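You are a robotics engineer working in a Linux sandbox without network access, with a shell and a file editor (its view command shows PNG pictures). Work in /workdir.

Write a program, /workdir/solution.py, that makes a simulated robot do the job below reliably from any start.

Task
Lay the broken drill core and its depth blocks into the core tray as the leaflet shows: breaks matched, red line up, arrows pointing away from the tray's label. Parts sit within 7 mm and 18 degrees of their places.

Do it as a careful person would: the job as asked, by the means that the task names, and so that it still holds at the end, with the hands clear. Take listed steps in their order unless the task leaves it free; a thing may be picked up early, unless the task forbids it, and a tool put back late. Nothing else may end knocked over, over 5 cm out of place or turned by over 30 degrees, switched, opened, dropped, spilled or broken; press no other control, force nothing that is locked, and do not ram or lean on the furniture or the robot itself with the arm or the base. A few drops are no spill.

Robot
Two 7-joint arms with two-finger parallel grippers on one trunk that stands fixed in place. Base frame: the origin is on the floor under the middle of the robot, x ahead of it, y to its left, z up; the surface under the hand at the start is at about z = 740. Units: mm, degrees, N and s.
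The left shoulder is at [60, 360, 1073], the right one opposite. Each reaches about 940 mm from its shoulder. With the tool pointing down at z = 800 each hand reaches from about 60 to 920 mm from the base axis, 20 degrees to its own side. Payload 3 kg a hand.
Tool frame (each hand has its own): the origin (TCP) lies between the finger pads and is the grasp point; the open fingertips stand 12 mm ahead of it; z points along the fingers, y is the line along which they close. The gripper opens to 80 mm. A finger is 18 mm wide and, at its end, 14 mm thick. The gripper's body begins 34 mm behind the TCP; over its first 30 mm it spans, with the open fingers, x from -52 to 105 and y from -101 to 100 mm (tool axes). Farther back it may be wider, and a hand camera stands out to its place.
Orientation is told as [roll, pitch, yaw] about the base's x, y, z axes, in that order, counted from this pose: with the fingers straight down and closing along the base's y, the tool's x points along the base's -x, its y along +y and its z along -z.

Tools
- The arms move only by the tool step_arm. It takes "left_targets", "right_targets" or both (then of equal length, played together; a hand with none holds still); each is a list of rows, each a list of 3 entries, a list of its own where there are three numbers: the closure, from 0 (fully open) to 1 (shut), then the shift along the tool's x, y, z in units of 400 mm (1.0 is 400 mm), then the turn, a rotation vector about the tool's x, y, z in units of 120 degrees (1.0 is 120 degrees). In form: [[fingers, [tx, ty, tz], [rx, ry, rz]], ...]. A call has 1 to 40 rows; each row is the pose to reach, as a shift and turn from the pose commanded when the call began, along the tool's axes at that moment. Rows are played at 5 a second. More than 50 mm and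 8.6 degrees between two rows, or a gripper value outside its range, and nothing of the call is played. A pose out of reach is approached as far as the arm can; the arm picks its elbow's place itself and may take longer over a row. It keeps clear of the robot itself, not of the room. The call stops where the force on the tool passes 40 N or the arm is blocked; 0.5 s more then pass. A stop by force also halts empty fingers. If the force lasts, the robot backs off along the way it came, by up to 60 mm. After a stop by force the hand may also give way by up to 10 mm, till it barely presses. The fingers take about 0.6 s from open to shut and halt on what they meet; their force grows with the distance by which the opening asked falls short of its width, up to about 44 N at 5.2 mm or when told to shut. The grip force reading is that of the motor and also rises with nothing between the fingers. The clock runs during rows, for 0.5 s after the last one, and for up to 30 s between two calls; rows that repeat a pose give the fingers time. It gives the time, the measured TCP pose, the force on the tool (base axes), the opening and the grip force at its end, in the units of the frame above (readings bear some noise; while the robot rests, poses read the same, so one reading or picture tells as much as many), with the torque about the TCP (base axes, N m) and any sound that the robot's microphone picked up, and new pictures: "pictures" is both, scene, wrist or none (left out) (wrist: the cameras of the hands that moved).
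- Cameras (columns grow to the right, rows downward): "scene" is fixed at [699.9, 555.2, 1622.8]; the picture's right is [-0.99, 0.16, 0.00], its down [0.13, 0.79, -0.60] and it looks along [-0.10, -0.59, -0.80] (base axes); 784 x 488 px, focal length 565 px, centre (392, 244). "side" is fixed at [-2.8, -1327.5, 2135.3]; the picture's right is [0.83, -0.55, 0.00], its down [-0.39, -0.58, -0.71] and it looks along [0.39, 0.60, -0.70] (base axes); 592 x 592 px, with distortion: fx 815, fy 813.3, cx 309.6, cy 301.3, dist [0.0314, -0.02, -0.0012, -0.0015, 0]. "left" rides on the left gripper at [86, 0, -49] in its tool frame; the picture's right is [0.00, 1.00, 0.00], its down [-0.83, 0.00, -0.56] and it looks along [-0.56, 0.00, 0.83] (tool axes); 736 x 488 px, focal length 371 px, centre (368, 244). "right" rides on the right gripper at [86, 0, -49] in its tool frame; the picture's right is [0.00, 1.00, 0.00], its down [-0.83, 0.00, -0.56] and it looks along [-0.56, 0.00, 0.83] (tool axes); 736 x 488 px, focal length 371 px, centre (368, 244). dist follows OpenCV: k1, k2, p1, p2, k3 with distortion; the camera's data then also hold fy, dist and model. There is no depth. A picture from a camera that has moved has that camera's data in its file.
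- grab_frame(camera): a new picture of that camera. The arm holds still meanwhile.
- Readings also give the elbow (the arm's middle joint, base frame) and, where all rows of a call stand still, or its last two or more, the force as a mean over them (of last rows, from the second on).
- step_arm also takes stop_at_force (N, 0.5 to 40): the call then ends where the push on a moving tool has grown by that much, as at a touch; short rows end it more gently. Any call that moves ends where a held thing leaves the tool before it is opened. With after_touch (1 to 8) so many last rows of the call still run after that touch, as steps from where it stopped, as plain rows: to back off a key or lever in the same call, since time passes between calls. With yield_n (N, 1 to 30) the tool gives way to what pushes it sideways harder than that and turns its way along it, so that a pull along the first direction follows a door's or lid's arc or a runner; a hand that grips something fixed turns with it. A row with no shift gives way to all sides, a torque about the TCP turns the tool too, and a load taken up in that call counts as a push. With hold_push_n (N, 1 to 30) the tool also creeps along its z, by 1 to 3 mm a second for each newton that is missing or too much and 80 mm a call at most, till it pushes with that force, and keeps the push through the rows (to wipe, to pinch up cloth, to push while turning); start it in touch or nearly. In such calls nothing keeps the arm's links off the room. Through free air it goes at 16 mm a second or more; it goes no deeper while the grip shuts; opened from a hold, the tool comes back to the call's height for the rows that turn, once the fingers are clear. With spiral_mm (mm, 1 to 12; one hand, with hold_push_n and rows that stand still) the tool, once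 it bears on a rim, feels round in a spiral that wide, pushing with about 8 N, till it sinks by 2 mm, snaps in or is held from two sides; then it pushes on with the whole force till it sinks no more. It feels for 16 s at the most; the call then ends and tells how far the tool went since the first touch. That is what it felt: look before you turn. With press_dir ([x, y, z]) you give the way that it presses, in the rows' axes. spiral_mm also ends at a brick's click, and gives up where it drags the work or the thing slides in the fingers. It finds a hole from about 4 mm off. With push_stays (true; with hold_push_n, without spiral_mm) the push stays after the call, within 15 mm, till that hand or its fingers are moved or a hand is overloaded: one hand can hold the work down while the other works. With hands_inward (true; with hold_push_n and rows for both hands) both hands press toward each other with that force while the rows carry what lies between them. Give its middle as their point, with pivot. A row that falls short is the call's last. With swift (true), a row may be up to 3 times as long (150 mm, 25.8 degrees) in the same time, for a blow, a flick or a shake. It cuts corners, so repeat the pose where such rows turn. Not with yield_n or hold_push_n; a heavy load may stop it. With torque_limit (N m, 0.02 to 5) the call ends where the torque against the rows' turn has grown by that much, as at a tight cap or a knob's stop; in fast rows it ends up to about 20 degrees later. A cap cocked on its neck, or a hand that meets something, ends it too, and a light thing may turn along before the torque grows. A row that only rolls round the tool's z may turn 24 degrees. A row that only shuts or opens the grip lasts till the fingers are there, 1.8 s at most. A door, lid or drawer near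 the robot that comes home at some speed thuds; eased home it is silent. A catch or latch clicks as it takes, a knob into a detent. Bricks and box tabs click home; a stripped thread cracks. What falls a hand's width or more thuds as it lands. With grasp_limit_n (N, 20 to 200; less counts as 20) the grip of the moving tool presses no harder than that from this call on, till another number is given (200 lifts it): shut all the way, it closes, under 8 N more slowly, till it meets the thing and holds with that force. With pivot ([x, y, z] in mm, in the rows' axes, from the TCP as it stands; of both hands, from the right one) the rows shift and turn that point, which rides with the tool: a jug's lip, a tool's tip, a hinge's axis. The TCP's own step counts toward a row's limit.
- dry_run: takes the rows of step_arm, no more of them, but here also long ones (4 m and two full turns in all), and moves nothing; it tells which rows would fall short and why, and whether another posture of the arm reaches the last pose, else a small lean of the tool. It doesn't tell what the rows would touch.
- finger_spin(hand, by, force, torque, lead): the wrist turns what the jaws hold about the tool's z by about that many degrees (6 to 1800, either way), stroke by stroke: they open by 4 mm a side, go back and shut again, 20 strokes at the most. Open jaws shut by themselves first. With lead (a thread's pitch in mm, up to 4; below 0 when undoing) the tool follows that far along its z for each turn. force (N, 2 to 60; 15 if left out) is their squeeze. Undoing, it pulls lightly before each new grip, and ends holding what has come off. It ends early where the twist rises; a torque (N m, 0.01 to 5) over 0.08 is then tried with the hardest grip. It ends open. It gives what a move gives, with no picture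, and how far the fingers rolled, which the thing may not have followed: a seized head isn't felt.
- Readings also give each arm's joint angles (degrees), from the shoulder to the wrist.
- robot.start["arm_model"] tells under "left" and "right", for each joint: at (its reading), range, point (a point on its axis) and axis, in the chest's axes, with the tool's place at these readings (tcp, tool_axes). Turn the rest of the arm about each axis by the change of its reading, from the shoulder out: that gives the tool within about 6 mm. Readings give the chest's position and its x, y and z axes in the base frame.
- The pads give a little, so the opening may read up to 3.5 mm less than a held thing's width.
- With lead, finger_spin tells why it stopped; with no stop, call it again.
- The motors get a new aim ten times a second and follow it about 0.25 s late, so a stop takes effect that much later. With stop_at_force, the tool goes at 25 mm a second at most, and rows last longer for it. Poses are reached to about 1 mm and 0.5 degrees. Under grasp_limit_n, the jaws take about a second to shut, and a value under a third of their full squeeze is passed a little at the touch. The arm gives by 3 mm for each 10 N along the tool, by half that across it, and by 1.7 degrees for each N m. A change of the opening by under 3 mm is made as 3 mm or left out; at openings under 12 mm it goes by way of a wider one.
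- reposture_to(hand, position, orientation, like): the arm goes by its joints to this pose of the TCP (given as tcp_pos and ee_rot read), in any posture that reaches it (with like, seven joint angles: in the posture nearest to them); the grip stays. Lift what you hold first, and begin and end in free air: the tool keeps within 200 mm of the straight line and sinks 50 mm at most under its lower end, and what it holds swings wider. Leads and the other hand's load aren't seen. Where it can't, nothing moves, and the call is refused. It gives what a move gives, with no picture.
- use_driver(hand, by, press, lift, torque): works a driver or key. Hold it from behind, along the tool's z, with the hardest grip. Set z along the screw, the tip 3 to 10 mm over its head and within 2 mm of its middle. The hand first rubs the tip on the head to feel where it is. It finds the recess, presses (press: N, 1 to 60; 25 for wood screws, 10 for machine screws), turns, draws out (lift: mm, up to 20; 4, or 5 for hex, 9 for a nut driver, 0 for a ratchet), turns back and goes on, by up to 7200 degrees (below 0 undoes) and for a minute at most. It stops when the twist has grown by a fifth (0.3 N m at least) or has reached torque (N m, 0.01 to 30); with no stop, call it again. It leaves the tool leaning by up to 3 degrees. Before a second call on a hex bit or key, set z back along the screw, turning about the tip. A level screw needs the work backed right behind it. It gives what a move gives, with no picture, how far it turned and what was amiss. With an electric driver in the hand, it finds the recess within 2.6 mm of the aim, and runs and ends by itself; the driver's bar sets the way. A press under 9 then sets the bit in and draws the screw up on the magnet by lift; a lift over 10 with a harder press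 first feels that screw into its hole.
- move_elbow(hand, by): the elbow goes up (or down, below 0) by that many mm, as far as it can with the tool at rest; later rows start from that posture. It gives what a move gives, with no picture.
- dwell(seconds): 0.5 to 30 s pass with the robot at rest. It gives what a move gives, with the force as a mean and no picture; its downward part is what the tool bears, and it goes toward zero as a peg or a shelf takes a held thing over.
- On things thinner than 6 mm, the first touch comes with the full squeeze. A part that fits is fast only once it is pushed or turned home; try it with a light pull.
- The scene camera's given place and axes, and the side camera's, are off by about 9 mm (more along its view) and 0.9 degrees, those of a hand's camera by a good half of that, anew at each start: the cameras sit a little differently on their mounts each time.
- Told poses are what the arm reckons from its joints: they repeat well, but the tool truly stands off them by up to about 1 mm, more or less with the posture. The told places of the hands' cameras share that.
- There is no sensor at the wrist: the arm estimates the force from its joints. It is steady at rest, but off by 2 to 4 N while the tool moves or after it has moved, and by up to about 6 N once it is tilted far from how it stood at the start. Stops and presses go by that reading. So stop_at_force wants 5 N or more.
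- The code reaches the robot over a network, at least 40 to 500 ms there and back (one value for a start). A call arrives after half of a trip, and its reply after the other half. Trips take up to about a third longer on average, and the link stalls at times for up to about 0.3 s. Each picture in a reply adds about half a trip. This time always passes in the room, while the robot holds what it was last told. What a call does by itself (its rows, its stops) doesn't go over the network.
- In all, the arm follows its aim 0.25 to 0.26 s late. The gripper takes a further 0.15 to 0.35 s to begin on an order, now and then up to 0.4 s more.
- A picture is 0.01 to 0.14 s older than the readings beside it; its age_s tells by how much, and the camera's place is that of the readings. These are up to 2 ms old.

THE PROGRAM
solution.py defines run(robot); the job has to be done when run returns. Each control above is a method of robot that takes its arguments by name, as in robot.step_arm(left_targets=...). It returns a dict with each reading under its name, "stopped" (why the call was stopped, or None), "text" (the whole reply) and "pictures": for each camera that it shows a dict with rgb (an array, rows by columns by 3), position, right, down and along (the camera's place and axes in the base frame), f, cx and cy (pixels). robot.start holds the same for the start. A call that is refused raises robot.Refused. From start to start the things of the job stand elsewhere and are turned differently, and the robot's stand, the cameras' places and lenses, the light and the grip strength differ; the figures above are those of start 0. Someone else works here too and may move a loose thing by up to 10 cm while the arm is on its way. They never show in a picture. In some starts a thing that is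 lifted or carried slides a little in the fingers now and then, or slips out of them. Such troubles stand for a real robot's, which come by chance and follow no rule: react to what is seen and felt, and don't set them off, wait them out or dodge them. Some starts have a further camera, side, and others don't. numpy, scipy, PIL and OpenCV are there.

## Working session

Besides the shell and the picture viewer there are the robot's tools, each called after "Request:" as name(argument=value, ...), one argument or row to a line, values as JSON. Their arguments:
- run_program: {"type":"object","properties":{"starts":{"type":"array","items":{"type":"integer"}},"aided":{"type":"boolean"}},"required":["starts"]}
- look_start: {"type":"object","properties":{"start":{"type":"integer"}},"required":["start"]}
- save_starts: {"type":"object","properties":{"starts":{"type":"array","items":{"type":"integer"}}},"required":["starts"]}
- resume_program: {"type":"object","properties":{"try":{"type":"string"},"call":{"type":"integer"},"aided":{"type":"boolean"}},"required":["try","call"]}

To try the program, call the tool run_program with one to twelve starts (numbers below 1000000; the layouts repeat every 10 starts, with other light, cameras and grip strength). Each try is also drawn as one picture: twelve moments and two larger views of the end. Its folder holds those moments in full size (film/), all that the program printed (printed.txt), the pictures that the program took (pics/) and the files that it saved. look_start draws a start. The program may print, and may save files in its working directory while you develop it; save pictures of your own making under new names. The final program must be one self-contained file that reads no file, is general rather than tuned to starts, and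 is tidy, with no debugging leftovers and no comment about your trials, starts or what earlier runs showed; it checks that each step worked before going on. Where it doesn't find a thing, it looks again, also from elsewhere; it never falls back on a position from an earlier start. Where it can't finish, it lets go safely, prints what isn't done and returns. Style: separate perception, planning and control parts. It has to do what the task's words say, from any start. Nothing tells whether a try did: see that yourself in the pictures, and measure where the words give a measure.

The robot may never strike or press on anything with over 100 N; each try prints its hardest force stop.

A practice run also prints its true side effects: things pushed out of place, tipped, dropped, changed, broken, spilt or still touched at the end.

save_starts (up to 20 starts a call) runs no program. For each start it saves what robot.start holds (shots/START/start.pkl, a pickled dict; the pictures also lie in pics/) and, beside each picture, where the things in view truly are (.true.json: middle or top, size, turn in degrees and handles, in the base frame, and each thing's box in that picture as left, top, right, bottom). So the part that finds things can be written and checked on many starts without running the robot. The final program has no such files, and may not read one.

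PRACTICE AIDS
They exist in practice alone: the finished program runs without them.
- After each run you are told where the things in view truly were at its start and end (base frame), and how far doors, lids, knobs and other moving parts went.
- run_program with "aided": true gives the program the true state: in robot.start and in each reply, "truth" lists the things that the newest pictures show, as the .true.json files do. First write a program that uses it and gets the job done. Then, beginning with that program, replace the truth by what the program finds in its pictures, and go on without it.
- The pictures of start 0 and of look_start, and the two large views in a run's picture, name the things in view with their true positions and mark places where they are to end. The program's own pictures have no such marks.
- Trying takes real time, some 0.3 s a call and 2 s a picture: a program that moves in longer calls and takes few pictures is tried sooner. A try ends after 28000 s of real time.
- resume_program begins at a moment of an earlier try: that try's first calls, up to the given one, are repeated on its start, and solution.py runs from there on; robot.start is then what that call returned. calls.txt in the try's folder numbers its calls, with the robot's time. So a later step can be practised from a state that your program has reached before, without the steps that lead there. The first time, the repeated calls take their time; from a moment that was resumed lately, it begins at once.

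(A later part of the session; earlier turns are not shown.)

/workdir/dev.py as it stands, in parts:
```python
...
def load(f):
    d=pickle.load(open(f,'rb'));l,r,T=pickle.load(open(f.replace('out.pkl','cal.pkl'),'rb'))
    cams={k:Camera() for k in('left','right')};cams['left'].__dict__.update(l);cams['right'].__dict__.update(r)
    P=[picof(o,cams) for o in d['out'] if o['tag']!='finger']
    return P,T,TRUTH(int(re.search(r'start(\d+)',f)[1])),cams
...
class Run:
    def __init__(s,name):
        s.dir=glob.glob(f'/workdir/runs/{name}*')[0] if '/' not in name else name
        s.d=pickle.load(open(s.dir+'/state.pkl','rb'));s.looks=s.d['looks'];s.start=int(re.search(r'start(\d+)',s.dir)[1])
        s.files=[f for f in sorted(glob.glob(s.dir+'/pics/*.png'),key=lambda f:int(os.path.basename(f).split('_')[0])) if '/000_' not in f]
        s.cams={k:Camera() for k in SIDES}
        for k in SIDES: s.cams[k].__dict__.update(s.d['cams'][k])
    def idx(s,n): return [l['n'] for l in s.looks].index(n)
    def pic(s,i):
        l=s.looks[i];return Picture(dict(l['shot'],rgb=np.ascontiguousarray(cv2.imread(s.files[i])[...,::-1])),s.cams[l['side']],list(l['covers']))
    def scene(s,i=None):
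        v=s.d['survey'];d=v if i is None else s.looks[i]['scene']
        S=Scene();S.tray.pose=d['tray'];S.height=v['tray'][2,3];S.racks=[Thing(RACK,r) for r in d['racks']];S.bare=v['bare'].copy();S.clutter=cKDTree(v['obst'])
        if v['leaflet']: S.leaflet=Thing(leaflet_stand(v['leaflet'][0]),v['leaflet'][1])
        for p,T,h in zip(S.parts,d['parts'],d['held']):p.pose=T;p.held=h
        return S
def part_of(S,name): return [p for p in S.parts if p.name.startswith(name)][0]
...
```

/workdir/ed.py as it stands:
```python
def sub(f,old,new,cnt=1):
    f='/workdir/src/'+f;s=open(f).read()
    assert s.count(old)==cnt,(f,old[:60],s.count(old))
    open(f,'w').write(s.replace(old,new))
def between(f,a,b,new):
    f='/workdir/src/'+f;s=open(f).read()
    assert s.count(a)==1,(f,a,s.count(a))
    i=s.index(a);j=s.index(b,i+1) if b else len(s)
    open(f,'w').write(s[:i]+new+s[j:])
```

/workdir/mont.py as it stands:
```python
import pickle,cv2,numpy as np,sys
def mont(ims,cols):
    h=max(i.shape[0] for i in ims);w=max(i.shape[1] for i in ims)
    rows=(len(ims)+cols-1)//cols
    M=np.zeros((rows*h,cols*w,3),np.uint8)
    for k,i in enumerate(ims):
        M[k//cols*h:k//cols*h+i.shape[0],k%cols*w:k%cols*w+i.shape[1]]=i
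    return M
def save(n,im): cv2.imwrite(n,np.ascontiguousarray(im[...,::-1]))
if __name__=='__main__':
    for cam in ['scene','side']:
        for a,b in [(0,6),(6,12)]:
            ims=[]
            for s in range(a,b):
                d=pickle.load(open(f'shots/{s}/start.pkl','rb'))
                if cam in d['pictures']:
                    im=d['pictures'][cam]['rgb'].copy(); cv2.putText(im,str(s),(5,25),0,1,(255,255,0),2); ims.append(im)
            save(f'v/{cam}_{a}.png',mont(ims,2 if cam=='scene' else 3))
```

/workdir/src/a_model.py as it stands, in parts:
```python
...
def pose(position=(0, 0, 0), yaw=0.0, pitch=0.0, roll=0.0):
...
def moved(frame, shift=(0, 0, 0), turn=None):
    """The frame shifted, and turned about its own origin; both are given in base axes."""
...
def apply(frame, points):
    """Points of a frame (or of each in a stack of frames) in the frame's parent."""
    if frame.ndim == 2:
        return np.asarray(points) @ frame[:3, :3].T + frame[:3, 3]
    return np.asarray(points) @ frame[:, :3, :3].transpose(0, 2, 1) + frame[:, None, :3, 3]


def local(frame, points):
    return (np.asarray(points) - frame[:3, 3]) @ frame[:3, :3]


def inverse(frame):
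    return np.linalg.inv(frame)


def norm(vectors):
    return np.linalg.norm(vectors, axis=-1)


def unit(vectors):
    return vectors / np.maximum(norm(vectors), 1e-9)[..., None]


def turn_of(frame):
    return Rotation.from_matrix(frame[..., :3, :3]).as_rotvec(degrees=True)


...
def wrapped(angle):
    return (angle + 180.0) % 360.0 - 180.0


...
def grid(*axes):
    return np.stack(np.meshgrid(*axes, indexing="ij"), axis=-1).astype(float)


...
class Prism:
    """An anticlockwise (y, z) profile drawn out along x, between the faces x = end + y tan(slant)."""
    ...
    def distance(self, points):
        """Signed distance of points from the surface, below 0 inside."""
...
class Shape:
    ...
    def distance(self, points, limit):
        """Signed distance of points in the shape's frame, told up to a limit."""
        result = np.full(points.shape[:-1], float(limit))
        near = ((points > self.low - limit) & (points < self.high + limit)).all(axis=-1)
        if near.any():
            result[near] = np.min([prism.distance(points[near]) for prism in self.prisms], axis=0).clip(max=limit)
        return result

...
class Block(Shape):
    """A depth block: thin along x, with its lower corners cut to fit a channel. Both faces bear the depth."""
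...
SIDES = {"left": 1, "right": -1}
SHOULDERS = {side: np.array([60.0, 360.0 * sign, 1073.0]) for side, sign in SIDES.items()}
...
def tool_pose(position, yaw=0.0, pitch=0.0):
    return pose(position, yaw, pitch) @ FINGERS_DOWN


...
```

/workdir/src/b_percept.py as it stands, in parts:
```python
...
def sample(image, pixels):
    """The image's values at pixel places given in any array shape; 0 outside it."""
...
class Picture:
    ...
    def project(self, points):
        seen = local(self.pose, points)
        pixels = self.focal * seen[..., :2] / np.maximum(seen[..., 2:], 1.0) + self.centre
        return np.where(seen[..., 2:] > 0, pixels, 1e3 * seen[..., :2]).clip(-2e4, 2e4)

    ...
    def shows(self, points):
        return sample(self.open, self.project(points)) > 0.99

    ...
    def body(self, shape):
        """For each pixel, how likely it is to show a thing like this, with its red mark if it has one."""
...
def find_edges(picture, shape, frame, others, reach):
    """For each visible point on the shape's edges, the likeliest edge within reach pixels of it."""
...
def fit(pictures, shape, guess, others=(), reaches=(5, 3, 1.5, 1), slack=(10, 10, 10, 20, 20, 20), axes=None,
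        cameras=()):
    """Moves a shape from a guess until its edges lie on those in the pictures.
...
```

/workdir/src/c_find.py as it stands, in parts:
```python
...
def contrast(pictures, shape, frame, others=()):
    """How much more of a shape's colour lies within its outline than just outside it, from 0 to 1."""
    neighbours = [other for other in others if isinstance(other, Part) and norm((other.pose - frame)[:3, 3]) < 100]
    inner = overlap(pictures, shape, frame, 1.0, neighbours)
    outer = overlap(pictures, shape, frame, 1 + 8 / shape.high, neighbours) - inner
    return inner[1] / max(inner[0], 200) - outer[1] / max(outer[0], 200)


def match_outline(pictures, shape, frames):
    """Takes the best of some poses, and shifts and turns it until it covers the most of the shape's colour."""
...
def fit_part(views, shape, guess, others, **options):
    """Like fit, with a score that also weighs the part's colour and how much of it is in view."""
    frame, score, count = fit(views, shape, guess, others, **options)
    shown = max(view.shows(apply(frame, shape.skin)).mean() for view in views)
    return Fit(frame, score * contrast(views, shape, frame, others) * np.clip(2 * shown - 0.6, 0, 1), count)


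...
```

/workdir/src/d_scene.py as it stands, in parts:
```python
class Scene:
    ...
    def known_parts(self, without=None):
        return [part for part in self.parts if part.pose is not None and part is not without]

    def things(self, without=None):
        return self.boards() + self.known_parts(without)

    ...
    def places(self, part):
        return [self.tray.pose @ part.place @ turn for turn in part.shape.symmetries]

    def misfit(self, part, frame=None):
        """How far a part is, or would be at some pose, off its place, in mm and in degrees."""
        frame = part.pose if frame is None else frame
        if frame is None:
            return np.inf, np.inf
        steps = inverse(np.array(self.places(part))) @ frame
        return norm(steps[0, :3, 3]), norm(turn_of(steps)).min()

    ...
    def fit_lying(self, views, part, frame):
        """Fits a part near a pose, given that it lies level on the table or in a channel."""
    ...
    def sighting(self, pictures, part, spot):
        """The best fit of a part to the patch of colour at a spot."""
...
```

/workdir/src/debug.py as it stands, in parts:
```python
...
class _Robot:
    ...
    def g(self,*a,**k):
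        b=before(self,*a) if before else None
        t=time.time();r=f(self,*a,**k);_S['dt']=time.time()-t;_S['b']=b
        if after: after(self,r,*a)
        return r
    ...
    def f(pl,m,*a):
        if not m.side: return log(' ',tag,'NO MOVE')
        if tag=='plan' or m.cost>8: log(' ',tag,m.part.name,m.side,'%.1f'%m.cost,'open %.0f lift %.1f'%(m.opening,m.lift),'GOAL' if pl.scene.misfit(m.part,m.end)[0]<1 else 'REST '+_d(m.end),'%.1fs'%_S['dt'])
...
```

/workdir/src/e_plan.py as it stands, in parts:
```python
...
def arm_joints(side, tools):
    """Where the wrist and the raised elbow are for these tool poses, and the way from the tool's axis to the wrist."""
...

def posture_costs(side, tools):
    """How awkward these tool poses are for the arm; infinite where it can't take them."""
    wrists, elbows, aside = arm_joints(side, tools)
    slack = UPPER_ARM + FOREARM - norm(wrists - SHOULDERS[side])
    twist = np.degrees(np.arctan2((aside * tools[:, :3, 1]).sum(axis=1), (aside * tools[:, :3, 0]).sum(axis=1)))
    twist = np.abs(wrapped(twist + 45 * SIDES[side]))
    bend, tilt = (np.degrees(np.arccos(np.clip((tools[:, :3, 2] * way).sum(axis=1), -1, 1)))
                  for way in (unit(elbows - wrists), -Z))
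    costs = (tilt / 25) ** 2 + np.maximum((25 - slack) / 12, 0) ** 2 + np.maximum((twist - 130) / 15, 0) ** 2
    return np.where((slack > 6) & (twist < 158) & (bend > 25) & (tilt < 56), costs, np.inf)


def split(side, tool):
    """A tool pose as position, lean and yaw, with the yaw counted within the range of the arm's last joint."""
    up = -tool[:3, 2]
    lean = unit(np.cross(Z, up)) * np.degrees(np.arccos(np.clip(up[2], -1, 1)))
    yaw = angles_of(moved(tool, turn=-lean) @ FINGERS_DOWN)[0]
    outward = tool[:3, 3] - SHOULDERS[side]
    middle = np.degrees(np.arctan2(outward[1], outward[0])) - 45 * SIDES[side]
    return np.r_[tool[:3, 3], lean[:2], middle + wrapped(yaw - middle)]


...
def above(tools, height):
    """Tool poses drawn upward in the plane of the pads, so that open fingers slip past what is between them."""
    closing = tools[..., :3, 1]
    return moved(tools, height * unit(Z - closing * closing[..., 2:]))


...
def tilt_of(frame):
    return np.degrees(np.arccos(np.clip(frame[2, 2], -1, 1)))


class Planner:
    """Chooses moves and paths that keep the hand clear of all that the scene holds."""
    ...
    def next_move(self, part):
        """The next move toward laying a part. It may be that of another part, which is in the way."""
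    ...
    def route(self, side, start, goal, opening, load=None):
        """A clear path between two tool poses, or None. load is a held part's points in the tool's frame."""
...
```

View /workdir/v/a.png

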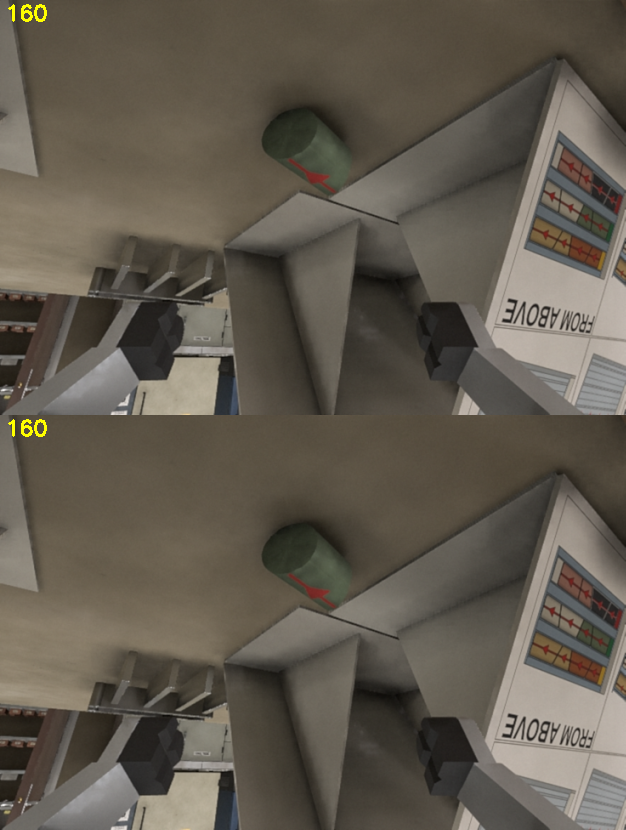

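View /workdir/shots/9/pics/000_scene.png

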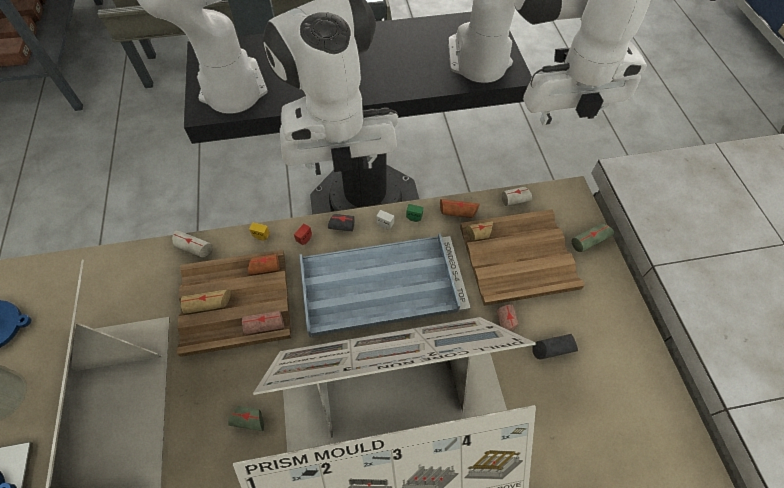

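```bash
cd /workdir && cat > kin.py <<'E'
from dev import *
from scipy.optimize import least_squares
AM=pickle.load(open('shots/9/start.pkl','rb'))['arm_model']
def fk(side,q,allp=False):
    m=AM[side];T=np.eye(4);pts=[]
    for a,p,q0,qq in zip(m['axis'],m['point'],m['at'],q):
        pts.append(apply(T,p)+1073*Z)
        R=cv2.Rodrigues(np.radians(qq-q0)*unit(np.array(a)))[0];S=np.eye(4);S[:3,:3]=R;S[:3,3]=p-R@p;T=T@S
    E=np.eye(4);E[:3,:3]=np.array(m['tool_axes']).T;E[:3,3]=m['tcp']
    T=pose((0,0,1073))@T@E
    return (T,pts) if allp else T
def ik(side,T,q0,j3=None,bounded=False):
    def r(q):
        F=fk(side,q);return np.r_[(F-T)[:3,3],3*turn_of(F@inverse(T)),0 if j3 is None else (q[2]-j3)]
    lo,hi=np.array(AM[side]['range']).T
    s=least_squares(r,q0,bounds=(lo,hi) if bounded else (-np.inf,np.inf));return s.x,norm(s.fun[:6])
E
cat > t24.py <<'E'
from kin import *
R=Run('015_start19');i=R.idx(148);S=R.scene(i);p=part_of(S,'short marl');P=Planner(S)
m=P.next_move(p);T=p.pose@m.grasp
for TT in (T,above(T,55)):
    w,e,a=arm_joints('right',TT[None]);print(split('right',TT),'twist',np.degrees(np.arctan2(a[0]@TT[:3,1],a[0]@TT[:3,0])),'slack',719.4-norm(w-SHOULDERS['right']),'elbow',e)
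    for j3 in(-60,-30,0,30,60):
        q,err=ik('right',TT,[0,80,j3,40,0,0,-200],j3);print('  ',q.round(),round(err,1),fk('right',q,True)[1][3].round())
print(S.leaflet.pose[:3,3],S.leaflet.shape.low,S.leaflet.shape.high)
path=P.route('right',tool_pose((340,-430,1060)),above(T,55),80)
q=np.array([-14,-49,0,162,0,67,-14.])
for TT in path[::3]:
    q,err=ik('right',TT,q,0);print(split('right',TT).round(),q.round(),round(err,1))
E
python t24.py
```

```text
[ 938.06 -357.04  765.35   26.9   -42.03  218.06] twist -104.65863386689487 slack [7.34] elbow [[ 383.9  -371.03 1032.57]]
   [  5.  95. -55.  31. -53. -34. -99.] 71.5 [ 375. -401.  999.]
   [   9.   87.  -30.   37.   95.   37. -271.] 0.0 [ 382. -349. 1017.]
   [  -1.   84.    0.   38.   64.   28. -269.] 0.0 [ 383. -366. 1024.]
   [ -14.   86.   30.   43.   24.   20. -258.] 0.0 [ 381. -395. 1025.]
   [ -24.   97.   60.   42.  -31.   21. -235.] 0.0 [ 370. -423.  993.]
[ 935.71 -353.82  820.21   26.9   -42.03  218.06] twist -103.75854252290999 slack [22.74] elbow [[ 385.62 -369.18 1096.6 ]]
   [  5.  90. -56.  31. -59. -38. -92.] 63.6 [ 380. -401. 1025.]
   [  13.   76.  -30.   50.   95.   39. -274.] 0.0 [ 385. -327. 1081.]
   [  -1.   72.   -0.   51.   66.   27. -272.] 0.0 [ 386. -363. 1092.]
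   [ -16.   75.   30.   56.   25.   17. -257.] 0.0 [ 382. -412. 1085.]
   [ -31.   90.   60.   54.  -40.   20. -224.] 0.0 [ 368. -461. 1032.]
[823.99 -59.94 739.85] [-202.    0.    0.] [222.   167.43 290.  ]
[ 340. -430. 1060.    0.   -0.    0.] [-14. -49.  -0. 162.  -0.  67. -14.] 0.0
[ 361. -425. 1070.    2.   -3.   14.] [-13. -47.  -0. 160.   2.  64. -28.] 0.0
[ 392. -418. 1048.    4.   -7.   34.] [-12. -41.   0. 161.   7.  54. -50.] 0.0
[ 424. -411. 1025.    7.  -11.   55.] [-11. -34.  -0. 161.  12.  44. -73.] 0.0
[ 455. -404. 1003.    9.  -14.   75.] [ -9. -26.  -0. 160.  20.  35. -99.] 0.0
[ 487. -397.  980.   12.  -18.   95.] [  -6.  -18.    0.  158.   32.   26. -128.] 0.0
[ 518. -391.  958.   14.  -22.  116.] [  -3.   -9.    0.  154.   48.   20. -162.] 0.0
[ 550. -384.  935.   17.  -26.  136.] [  -1.   -1.    0.  147.   68.   18. -200.] 0.0
[ 581. -377.  913.   19.  -30.  157.] [   0.    7.    0.  140.   85.   18. -236.] 0.0
[ 613. -370.  890.   22.  -34.  177.] [  -0.   14.    0.  133.   98.   21. -270.] 0.0
[ 644. -363.  868.   24.  -38.  198.] [  -1.   21.    0.  127.  108.   24. -300.] 0.0
[ 676. -356.  845.   27.  -42.  218.] [  -1.   28.    0.  121.  115.   28. -327.] 0.0
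[ 762. -355.  837.   27.  -42.  218.] [  -0.   39.   -0.  103.  105.   26. -315.] 0.0
[ 849. -354.  829.   27.  -42.  218.] [   0.   52.   -0.   83.   90.   24. -298.] 0.0
[ 936. -354.  820.   27.  -42.  218.] [  -1.   72.   -0.   51.   66.   27. -272.] 0.0
```

```bash
cd /workdir && python - <<'E'
from ed import *
sub('e_plan.py','''def posture_costs(side, tools):''','''def twists_of(side, tools, aside):
    """How far the arm's last joint is turned from the middle of its range."""
    along_x, along_y = ((aside * tools[:, :3, i]).sum(axis=1) for i in (0, 1))
    return wrapped(np.degrees(np.arctan2(along_y, along_x)) + 45 * SIDES[side])


def posture_costs(side, tools):''')
sub('e_plan.py','''    twist = np.degrees(np.arctan2((aside * tools[:, :3, 1]).sum(axis=1), (aside * tools[:, :3, 0]).sum(axis=1)))
    twist = np.abs(wrapped(twist + 45 * SIDES[side]))
''','''    twist = np.abs(twists_of(side, tools, aside))
''')
sub('e_plan.py','''    middle = np.degrees(np.arctan2(outward[1], outward[0])) - 45 * SIDES[side]
    return np.r_[tool[:3, 3], lean[:2], middle + wrapped(yaw - middle)]''','''    twist = twists_of(side, tool[None], arm_joints(side, tool[None])[2])[0]
    rough_yaw = np.degrees(np.arctan2(outward[1], outward[0])) - 45 * SIDES[side] + twist
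    return np.r_[tool[:3, 3], lean[:2], rough_yaw + wrapped(yaw - rough_yaw)]''')
E
sed -i 's/\[0,80,j3,40,0,0,-200\]/[0,80,j3,40,60,30,90]/' t24.py; python t24.py
```

```text
[ 938.06 -357.04  765.35   26.9   -42.03 -141.94] twist -104.65863386689487 slack [7.34] elbow [[ 383.9  -371.03 1032.57]]
   [ 18.  95. -60.  39. 124.  46.  92.] 0.0 [ 378. -333. 1006.]
   [  9.  87. -30.  37.  95.  37.  89.] 0.0 [ 382. -349. 1017.]
   [-1. 84. -0. 38. 64. 28. 91.] 0.0 [ 383. -366. 1024.]
   [-14.  86.  30.  43.  24.  20. 102.] 0.0 [ 381. -395. 1025.]
   [-24.  97.  60.  42. -31.  21. 125.] 0.0 [ 370. -423.  993.]
[ 935.71 -353.82  820.21   26.9   -42.03 -141.94] twist -103.75854252290999 slack [22.74] elbow [[ 385.62 -369.18 1096.6 ]]
   [ 24.  86. -60.  52. 122.  51.  90.] 0.0 [ 379. -295. 1053.]
   [ 13.  76. -30.  50.  95.  39.  86.] 0.0 [ 385. -327. 1081.]
   [-1. 72. -0. 51. 66. 27. 88.] 0.0 [ 386. -363. 1092.]
   [-16.  75.  30.  56.  25.  17. 103.] 0.0 [ 382. -412. 1085.]
   [-31.  90.  60.  54. -40.  20. 136.] 0.0 [ 368. -461. 1032.]
[823.99 -59.94 739.85] [-202.    0.    0.] [222.   167.43 290.  ]
[ 340. -430. 1060.    0.   -0.    0.] [-14. -49.  -0. 162.  -0.  67. -14.] 0.0
[ 421. -420. 1027.    4.   -6.  -19.] [-11. -32.   0. 158.   6.  49.   4.] 0.0
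[ 502. -409.  995.    7.  -11.  -39.] [ -8. -15.   0. 151.  15.  35.  19.] 0.0
[ 584. -399.  962.   11.  -17.  -58.] [ -5.   0.   0. 141.  30.  25.  28.] 0.0
[ 665. -388.  929.   15.  -23.  -77.] [ -2.  15.  -0. 127.  46.  21.  34.] 0.0
[ 746. -378.  897.   18.  -29.  -97.] [ -1.  30.   0. 110.  60.  21.  42.] 0.0
[ 827. -368.  864.   22.  -34. -116.] [-0. 45. -0. 91. 69. 23. 56.] 0.0
[ 909. -357.  831.   26.  -40. -135.] [-0. 63. -0. 65. 69. 26. 77.] 0.0
```

```bash
cd /workdir && cat > t25.py <<'E'
# block model size: bias of the free fit along the view
from dev import *
cases=[]
for name in ['012_start1','012_start4','014_start10','014_start12','014_start13','015_start16','015_start17','015_start18','015_start19']:
    R=Run(name)
    for i,l in enumerate(R.looks):
        if i<20: continue
        S=None
        for k in (0,5,10,15):
            T=l['scene']['parts'][k]
            if T is None or norm(T[:3,3]-l['shot']['position'])>175: continue
            S=S or R.scene(i);p=S.parts[k];t=l['truth'].get(p.name)
            if not t or norm(T[:3,3]-t['centre'])>6: continue
            v=R.pic(i)
            if v.shows(apply(T,p.shape.skin)).mean()<.95: continue
            if min([o.distance(T[None,:3,3],60)[0] for o in S.known_parts(p)])<40: continue
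            v.maps;cases.append((name,l['n'],v,S,p,t))
print(len(cases),cases[0][5])
def blk(c,x,y,z,b=7.5,k=-9):
    s=Block(c);s.__class__.__mro__[1].__init__(s,c,Prism([(-b,-z),(b,-z),(y,k),(y,z),(-y,z),(-y,k)],(-x,x),spacing=3.0));return s
for par in [(9.8,18.3,20),(9.6,18.1,19.6),(9.5,17.8,19.5),(9.8,17.8,19.6),(9.6,17.6,19.6),(9.6,17.6,19.6,7.3,-9.3),(9.6,17.6,19.6,9,-11),(9.6,17.6,19.6,7,-7)]:
    out=[]
    for name,n,v,S,p,t in cases:
        p.shape=blk(p.shape.colour,*par);ly=S.fit_lying([v],p,p.pose);fr=fit_part([v],p.shape,ly.pose,S.things(p))
        out.append((ly.score/1.12,fr.score,contrast([v],p.shape,ly.pose,S.things(p)),fr.pose[2,3]-ly.pose[2,3],tilt_of(fr.pose),norm(ly.pose[:2,3]-t['centre'][:2])))
    print(par,np.mean(out,0).round(3),np.median(out,0),np.std(out,0))
E
python t25.py
```

```text
109 {'name': 'yellow depth block', 'centre': [581.0, -92.0, 760.0], 'size': [20.0, 37.0, 40.0], 'yaw': -27.0, 'tilt': 0, 'foot_top_z': [740.0, 780.0]}
(9.8, 18.3, 20) [ 0.76  0.81  0.84 -0.72  1.07  0.59] [ 0.8   0.89  0.95 -0.81  0.55  0.55] [0.22 0.23 0.23 1.24 1.79 0.3 ]
(9.6, 18.1, 19.6) [0.75 0.8  0.85 0.98 0.99 0.58] [0.82 0.88 0.96 0.87 0.58 0.54] [0.24 0.23 0.23 1.35 1.56 0.31]
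(9.5, 17.8, 19.5) [0.67 0.8  0.84 2.3  0.96 0.65] [0.71 0.89 0.96 2.16 0.58 0.6 ] [0.23 0.23 0.23 1.28 1.34 0.34]
(9.8, 17.8, 19.6) [0.76 0.81 0.85 1.25 0.97 0.58] [0.84 0.89 0.96 1.22 0.65 0.53] [0.23 0.23 0.23 1.09 1.38 0.33]
(9.6, 17.6, 19.6) [0.67 0.81 0.84 2.42 1.14 0.7 ] [0.74 0.9  0.96 2.32 0.81 0.63] [0.23 0.23 0.23 1.2  1.5  0.36]
(9.6, 17.6, 19.6, 7.3, -9.3) [0.68 0.81 0.84 2.37 1.12 0.68] [0.74 0.9  0.96 2.31 0.84 0.62] [0.23 0.23 0.23 1.18 1.31 0.36]
(9.6, 17.6, 19.6, 9, -11) [0.67 0.77 0.84 2.13 1.48 0.71] [0.73 0.86 0.95 2.04 1.2  0.62] [0.22 0.23 0.23 1.1  1.38 0.41]
(9.6, 17.6, 19.6, 7, -7) [0.62 0.79 0.84 2.71 1.04 0.71] [0.65 0.86 0.95 2.56 0.76 0.64] [0.22 0.23 0.23 1.34 1.08 0.36]
```

```bash
cd /workdir && cat >> dev.py <<'E'
def crop(v,items,c,others=(),h=120,mm=45,body=True):
    s=h/(mm*v.focal/norm(v.eye-c));u,w=v.project(c)
    M=np.array([[s,0,h-s*u],[0,s,h-s*w]])
    im=cv2.warpAffine(np.clip(v.rgb*1.3,0,255).astype(np.uint8),M,(2*h,2*h),flags=cv2.INTER_CUBIC)
    for sh,T in items:
        e=None if T is None else find_edges(v,sh,T,others,3)
        if e is None: continue
        for a,k in zip(v.project(apply(T,e.points)),e.weights):
            x,y=(M@np.r_[a,1]).round().astype(int)
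            if min(x,y)>=0: im[y:y+2,x:x+2]=(0,255,0) if k>.5 else (255,0,255)
    if not body: return im
    b=cv2.warpAffine((v.body(items[0][0])*v.open*255).astype(np.uint8),M,(2*h,2*h))
    return np.vstack([im,np.dstack([b]*3)])
def sheet(ims,k=6,f='v/a.png'):
    ims=list(ims);k=min(k,len(ims))
    while len(ims)%k: ims.append(ims[0]*0)
    cv2.imwrite(f,np.vstack([np.hstack(ims[i:i+k]) for i in range(0,len(ims),k)])[...,::-1])
def lab(im,t):
    im=np.ascontiguousarray(im);cv2.putText(im,t,(3,14),0,.45,(255,255,0),1);return im
E
sed -i '/^def blk/,$d' t25.py; cat >> t25.py <<'E'
out=[]
for name,n,v,S,p,t in cases:
    ly=S.fit_lying([v],p,p.pose);c=contrast([v],p.shape,ly.pose,S.things(p))
    out.append((ly.score,lab(crop(v,[(p.shape,ly.pose)],ly.pose[:3,3],S.things(p),100),'%s %d %.2f %.2f'%(name[4:].replace('start',''),n,ly.score,c))))
out.sort(key=lambda o:o[0]);print(np.array([o[0] for o in out]))
sheet([o[1] for o in out[:18]])
E
python t25.py
```

```text
109 {'name': 'yellow depth block', 'centre': [581.0, -92.0, 760.0], 'size': [20.0, 37.0, 40.0], 'yaw': -27.0, 'tilt': 0, 'foot_top_z': [740.0, 780.0]}
[-0.    0.    0.    0.    0.    0.03  0.32  0.48  0.58  0.66  0.66  0.66  0.67  0.7   0.71  0.72  0.73  0.73  0.74  0.74  0.75  0.75  0.75  0.75  0.76  0.77  0.77  0.78
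  0.78  0.78  0.79  0.8   0.8   0.81  0.82  0.82  0.82  0.83  0.84  0.84  0.85  0.85  0.86  0.86  0.86  0.86  0.87  0.88  0.88  0.88  0.89  0.89  0.9   0.9   0.9   0.91
  0.91  0.92  0.92  0.92  0.92  0.93  0.93  0.93  0.94  0.94  0.95  0.96  0.96  0.97  0.97  0.98  0.98  0.98  0.98  0.98  0.98  0.99  0.99  0.99  0.99  1.    1.01  1.02
  1.02  1.03  1.03  1.04  1.04  1.04  1.05  1.05  1.05  1.05  1.05  1.06  1.06  1.06  1.06  1.06  1.06  1.07  1.07  1.07  1.08  1.08  1.08  1.09  1.1 ]
```

View /workdir/v/a.png

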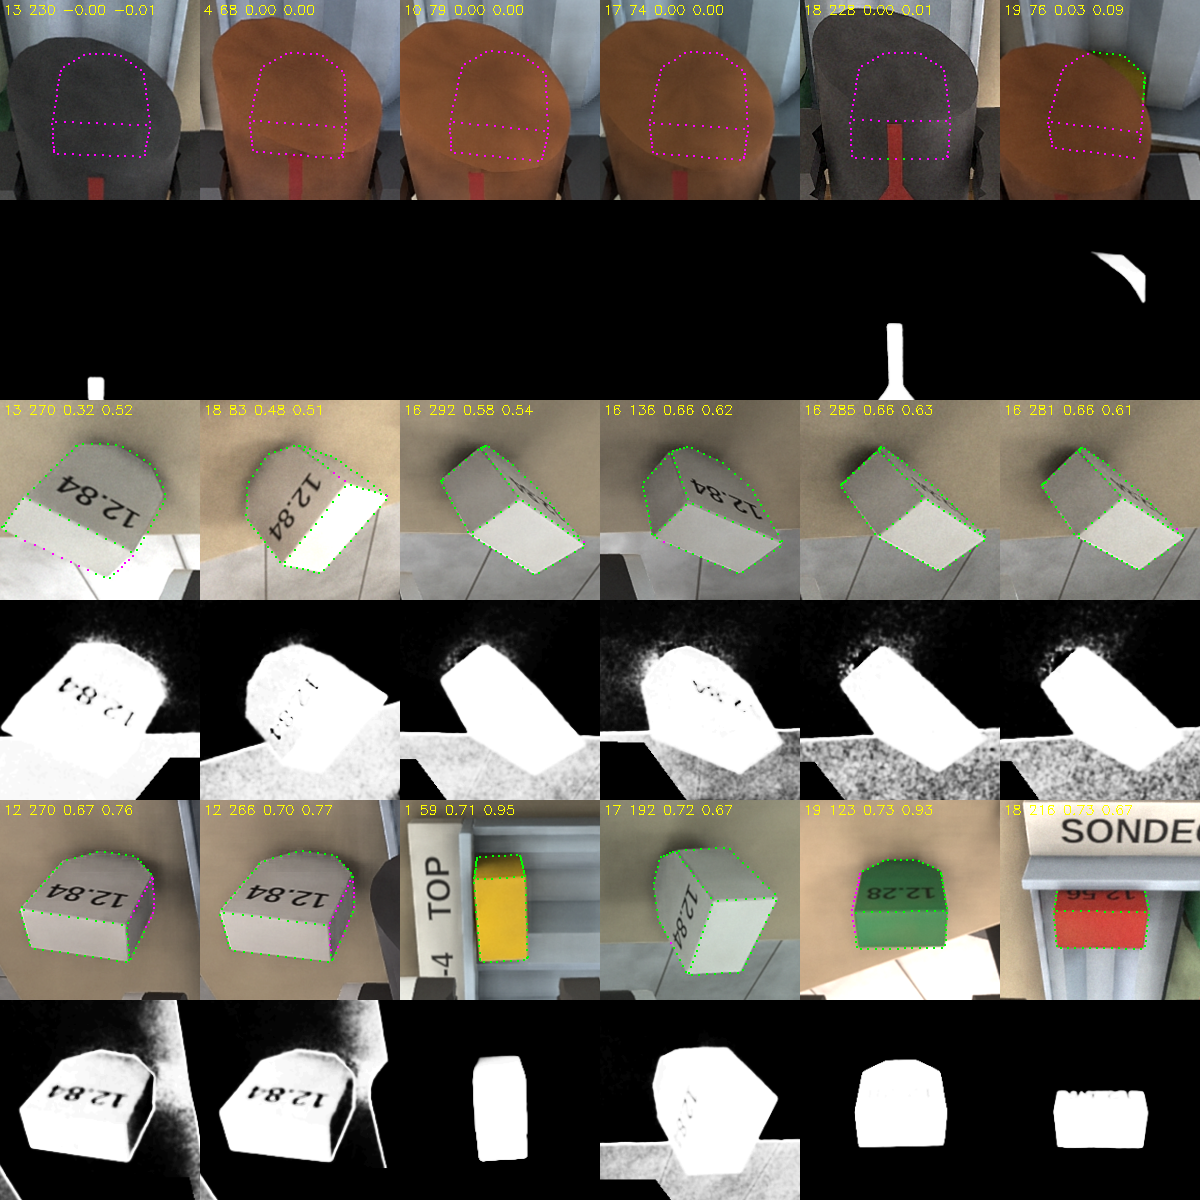

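```bash
cd /workdir && cat > t26.py <<'E'
from dev import *
LEAN=[pose((0,0,20),0,p,r) for p,step in((0,30),(30,36),(-30,36),(60,60),(-60,60)) for r in np.arange(0,181,step)]
print(len(LEAN))
ims=[]
for name,part,lo,hi in(('015_start15','yellow',61,335),('015_start11','red',270,320)):
    R=Run(name)
    for i,l in enumerate(R.looks):
        if not lo<l['n']<hi: continue
        S=R.scene(i);p=part_of(S,part);t=l['truth'].get(p.name)
        if not t or any(l['scene']['held']): continue
        v=R.pic(i);c=np.array(t['centre'])
        if not v.shows(c+22*np.array([X,-X,Y,-Y])).all() or unit(v.eye-c)[2]<.6: continue
        p.pose=None
        t0=time.time();old=S.sighting([v],p,c);t1=time.time()
        spot=np.r_[c[:2],S.height+24]
        G=[match_outline([v],p.shape,[pose(spot,yaw)@moved(rest,-20*Z) for yaw in range(0,360,20)]) for rest in LEAN]
        F=sorted([fit_part([v],p.shape,g,S.things(p)) for g in G],key=lambda f:-f.score);t2=time.time()
        print(name,l['n'],'d %.0f'%norm(v.eye-c),'old %.2f'%old.score,'%.1fs %.1fs'%(t1-t0,t2-t1),[('%.2f'%f.score,f.pose[2,:3].round(1).tolist(),round(f.pose[2,3]-c[2])) for f in F[:4]])
        ims.append(lab(crop(v,[(p.shape,F[0].pose)],c,S.things(p),100,body=False),'%d %.2f'%(l['n'],F[0].score)))
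sheet(ims[:36])
E
python t26.py
```

```text
27
015_start15 64 d 197 old 0.35 0.3s 0.5s [('0.85', [-0.9, 0.3, 0.4], 0), ('0.68', [0.9, 0.0, -0.5], 5), ('0.68', [-0.9, -0.0, -0.5], 5), ('0.67', [0.9, 0.4, 0.4], -1)]
015_start15 66 d 234 old 0.34 0.3s 0.5s [('0.80', [-0.9, 0.3, 0.4], 0), ('0.65', [-0.9, 0.4, -0.3], 3), ('0.64', [-0.1, 0.8, -0.5], -3), ('0.60', [-0.0, 1.0, -0.2], -2)]
015_start15 68 d 199 old 0.47 0.3s 0.5s [('0.82', [-0.9, 0.3, 0.4], 0), ('0.67', [0.8, 0.1, -0.5], 4), ('0.67', [-0.8, -0.1, -0.5], 4), ('0.65', [0.8, 0.5, -0.4], 0)]
015_start15 70 d 319 old 0.00 0.3s 0.5s [('0.85', [-0.9, 0.3, 0.4], -1), ('0.83', [-0.9, 0.2, 0.4], 0), ('0.83', [0.9, -0.2, 0.4], 0), ('0.68', [0.5, 0.5, -0.7], -3)]
015_start15 73 d 314 old 0.40 0.3s 0.5s [('0.73', [0.5, 0.8, 0.3], 5), ('0.71', [-0.9, 0.3, 0.4], 2), ('0.70', [0.9, 0.5, 0.2], 3), ('0.66', [-0.4, 0.9, 0.3], 5)]
015_start15 75 d 412 old 0.00 0.3s 0.5s [('0.79', [-0.9, 0.3, 0.3], 3), ('0.70', [-0.9, 0.4, -0.2], 1), ('0.60', [0.9, 0.4, 0.2], 1), ('0.59', [0.9, 0.4, -0.3], -1)]
015_start15 95 d 234 old 0.30 0.3s 0.5s [('0.67', [-0.0, 0.9, -0.5], -1), ('0.64', [-0.9, 0.3, 0.4], 1), ('0.62', [-0.9, 0.4, -0.3], -1), ('0.62', [-0.0, 0.5, 0.9], -1)]
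015_start15 97 d 199 old 0.42 0.3s 0.5s [('0.88', [-0.9, 0.3, 0.4], -1), ('0.64', [0.9, 0.4, -0.3], 0), ('0.63', [0.9, -0.0, 0.4], 1), ('0.63', [-0.9, 0.0, 0.4], 1)]
015_start15 100 d 319 old 0.39 0.3s 0.6s [('0.86', [-0.9, 0.3, 0.4], -1), ('0.76', [-0.8, 0.2, 0.5], 1), ('0.76', [0.8, -0.2, 0.5], 1), ('0.68', [-0.9, 0.4, -0.3], -5)]
015_start15 103 d 316 old 0.43 0.3s 0.5s [('0.84', [-0.9, 0.3, 0.4], 1), ('0.77', [0.5, 0.8, 0.3], 5), ('0.69', [0.9, 0.5, 0.2], 4), ('0.67', [-0.4, 0.9, 0.3], 6)]
015_start15 105 d 411 old 0.00 0.3s 0.5s [('0.75', [-0.9, 0.4, 0.3], 2), ('0.74', [0.9, -0.2, 0.4], -2), ('0.74', [-0.9, 0.2, 0.4], -2), ('0.72', [0.9, 0.4, 0.3], 1)]
015_start15 215 d 148 old 0.00 0.3s 0.6s [('0.78', [-0.9, 0.3, 0.4], 1), ('0.67', [0.9, 0.4, 0.3], -1), ('0.63', [0.9, -0.0, -0.4], -3), ('0.63', [-0.9, 0.0, -0.4], -3)]
015_start15 224 d 139 old 0.00 0.3s 0.5s [('0.73', [0.4, -0.1, 0.9], -3), ('0.73', [-0.4, 0.1, 0.9], -3), ('0.69', [-0.8, 0.4, 0.3], -2), ('0.61', [-0.5, 0.6, 0.7], 0)]
015_start15 236 d 165 old 0.52 0.3s 0.5s [('0.94', [-0.9, 0.3, 0.3], -1), ('0.71', [0.9, -0.1, 0.5], -2), ('0.71', [-0.9, 0.1, 0.5], -2), ('0.64', [0.0, -0.2, 1.0], -2)]
015_start15 254 d 148 old 0.37 0.3s 0.6s [('0.91', [-0.9, 0.3, 0.4], 0), ('0.65', [-0.9, 0.3, -0.2], -2), ('0.65', [0.9, -0.1, 0.5], 0), ('0.65', [-0.9, 0.1, 0.5], 0)]
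015_start15 328 d 134 old 0.00 0.3s 0.7s [('0.92', [-0.9, 0.3, 0.4], 0), ('0.59', [-0.5, 0.5, 0.7], -3), ('0.59', [0.4, 0.0, -0.9], 5), ('0.59', [-0.4, -0.0, -0.9], 5)]
015_start11 276 d 204 old 0.51 0.3s 0.6s [('0.61', [-0.8, 0.5, 0.2], 0), ('0.59', [0.8, 0.1, 0.5], -1), ('0.59', [-0.8, -0.1, 0.5], -1), ('0.57', [0.9, 0.4, 0.3], -6)]
015_start11 303 d 204 old 0.36 0.3s 0.6s [('0.68', [0.9, 0.4, -0.1], -4), ('0.68', [-0.8, 0.5, 0.3], -9), ('0.63', [-0.5, -0.0, 0.9], 4), ('0.63', [0.5, 0.0, 0.9], 4)]
015_start11 305 d 197 old 0.53 0.3s 0.6s [('0.67', [0.5, 0.0, 0.9], 4), ('0.67', [-0.5, -0.0, 0.9], 4), ('0.65', [-0.5, 0.8, -0.0], 1), ('0.56', [0.6, -0.1, -0.8], -2)]
```

View /workdir/v/a.png

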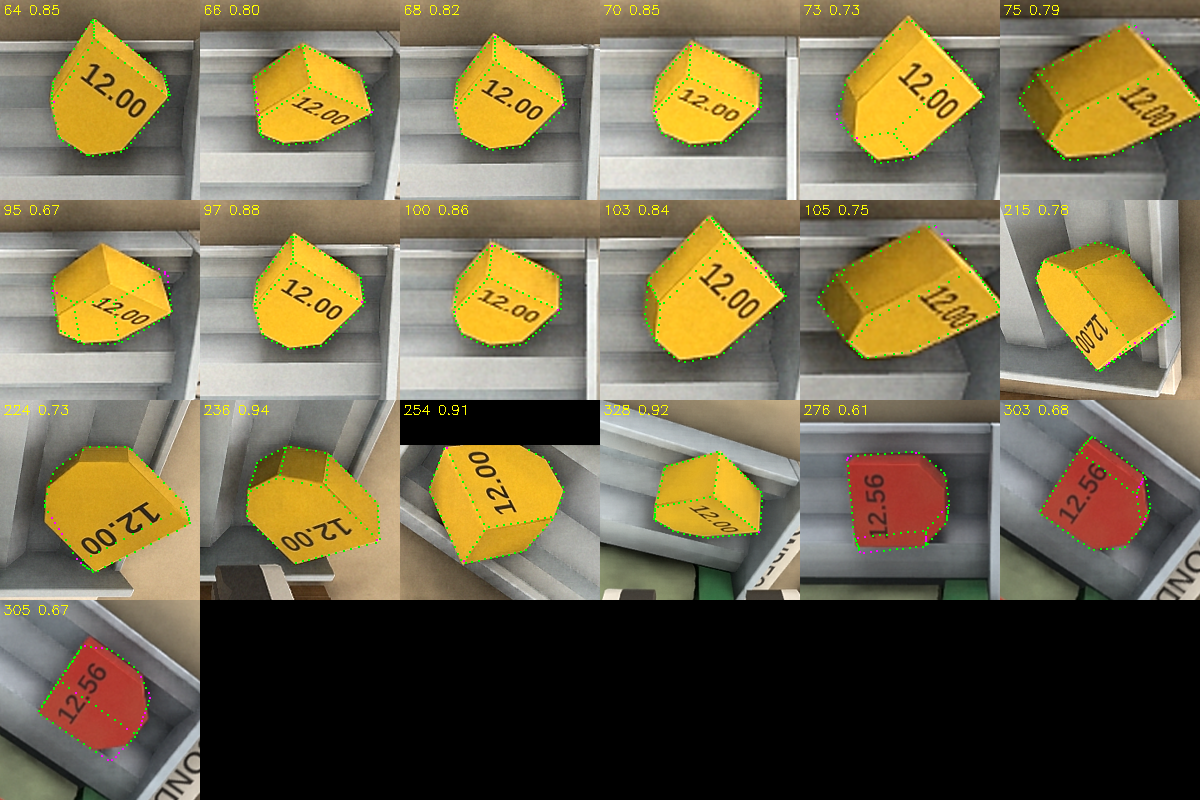

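```bash
cd /workdir && cat > t27.py <<'E'
from dev import *
LEAN=[pose((0,0,20),0,p,r) for p,step in((0,30),(30,36),(-30,36),(60,60),(-60,60)) for r in np.arange(0,181,step)]
R=Run('015_start15');S=R.scene(R.idx(64));p=part_of(S,'yellow');V=[R.pic(R.idx(n)) for n in(64,68,215,224,236,254,328)]
c=np.array(R.looks[R.idx(64)]['truth'][p.name]['centre']);v=V[0]
G=[match_outline([v],p.shape,[pose(c,yaw)@moved(rest,-20*Z) for yaw in range(0,360,20)]) for rest in LEAN]
F=max([fit_part([v],p.shape,g,S.things(p)) for g in G],key=score_of)
F=fit(V,p.shape,F.pose,S.things(p));print(F.score,F.pose)
ims=[]
for v in V[:6]:
    x=10*np.sign(local(F.pose,v.eye)[0])
    pts=grid([x],np.arange(-25,25,.125),np.arange(25,-25,-.125))[0].transpose(1,0,2)
    im=np.ascontiguousarray(sample(v.rgb,v.project(apply(F.pose,pts))))
    for k in range(0,400,40): im[k,::4]=255;im[::4,k]=255
    cv2.polylines(im,[((p.shape.prisms[0].profile*[1,-1]+25)*8).astype(np.int32)],True,(0,0,255))
    ims.append(im)
sheet(ims,3)
E
python t27.py
```

```text
0.8810161426052784 [[  -0.47   -0.52   -0.71  645.77]
 [   0.01   -0.81    0.59 -143.37]
 [  -0.88    0.27    0.39  762.98]
 [   0.      0.      0.      1.  ]]
```

View /workdir/v/a.png

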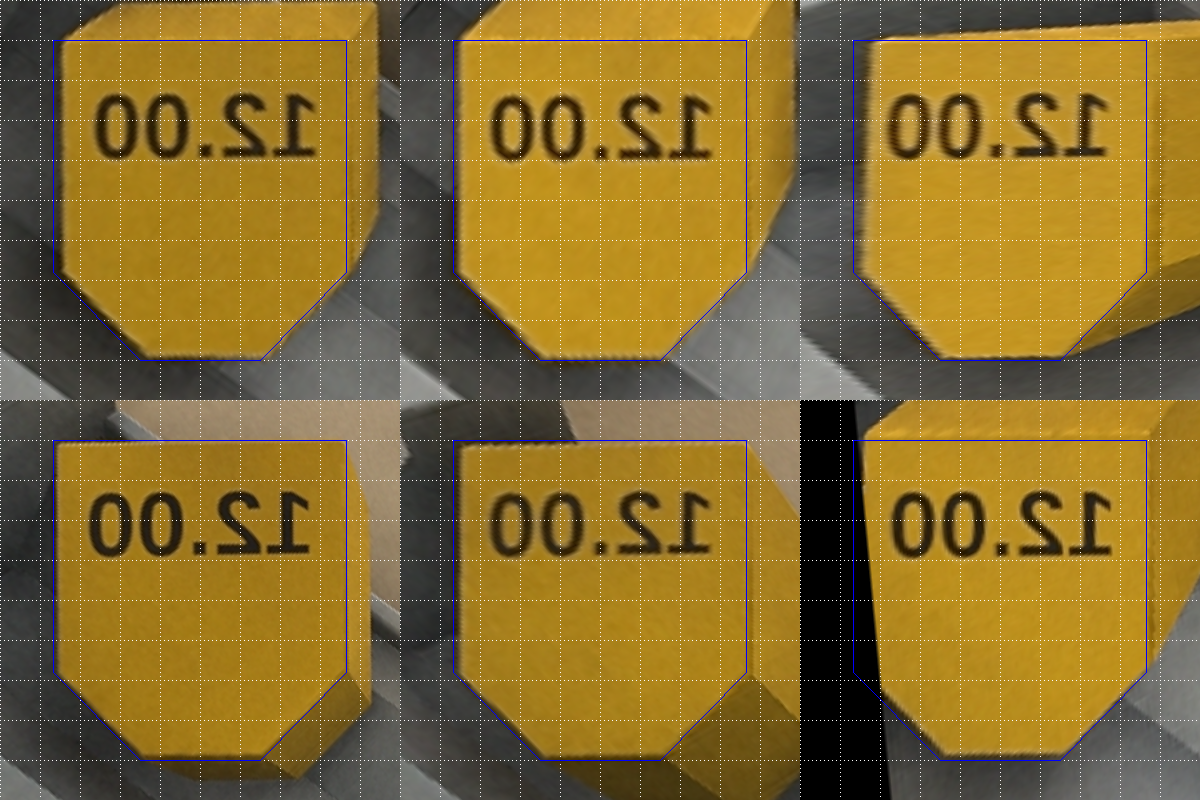

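```bash
cd /workdir && cat > t16.py <<'E'
from dev import *
ims=[]
for a in sys.argv[1:]:
    r,n,name=a.split(',');R=Run(r);i=R.idx(int(n));S=R.scene(i);p=part_of(S,name);v=R.pic(i)
    T=p.pose if p.pose is not None else S.places(p)[0]
    f=S.fit_lying([v],p,T);g=fit_part([v],p.shape,T,S.things(p))
    for h in(f,g): ims.append(lab(crop(v,[(p.shape,h.pose)],h.pose[:3,3],S.things(p),150,norm(p.shape.high)+8),'%s %.2f c%.2f'%(n,h.score,contrast([v],p.shape,h.pose,S.things(p)))))
    print(a,f.score,g.score,(g.pose-f.pose)[:3,3],S.misfit(p,f.pose))
sheet(ims,4)
E
python t16.py 015_start19,314,green "015_start19,314,short basalt" 015_start19,123,green 015_start11,257,red
```

```text
015_start19,314,green 0.5706596847496542 0.7546079640995428 [ 1.47  3.47 -3.13] (np.float64(1.2665741674924602), np.float64(0.2001398403489704))
015_start19,314,short basalt 0.731535440951466 0.6869071041855562 [-0.25 -0.4   6.61] (np.float64(0.8788801230714005), np.float64(1.5619060710916044))
015_start19,123,green 0.725981119995526 0.9867479689958275 [-2.3   0.61 -3.22] (np.float64(164.84336286875583), np.float64(65.38741430673488))
015_start11,257,red 0.6627068307131299 0.9621348851066222 [ 0.54  2.14 -2.52] (np.float64(355.43733708325766), np.float64(9.458542287457691))
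```

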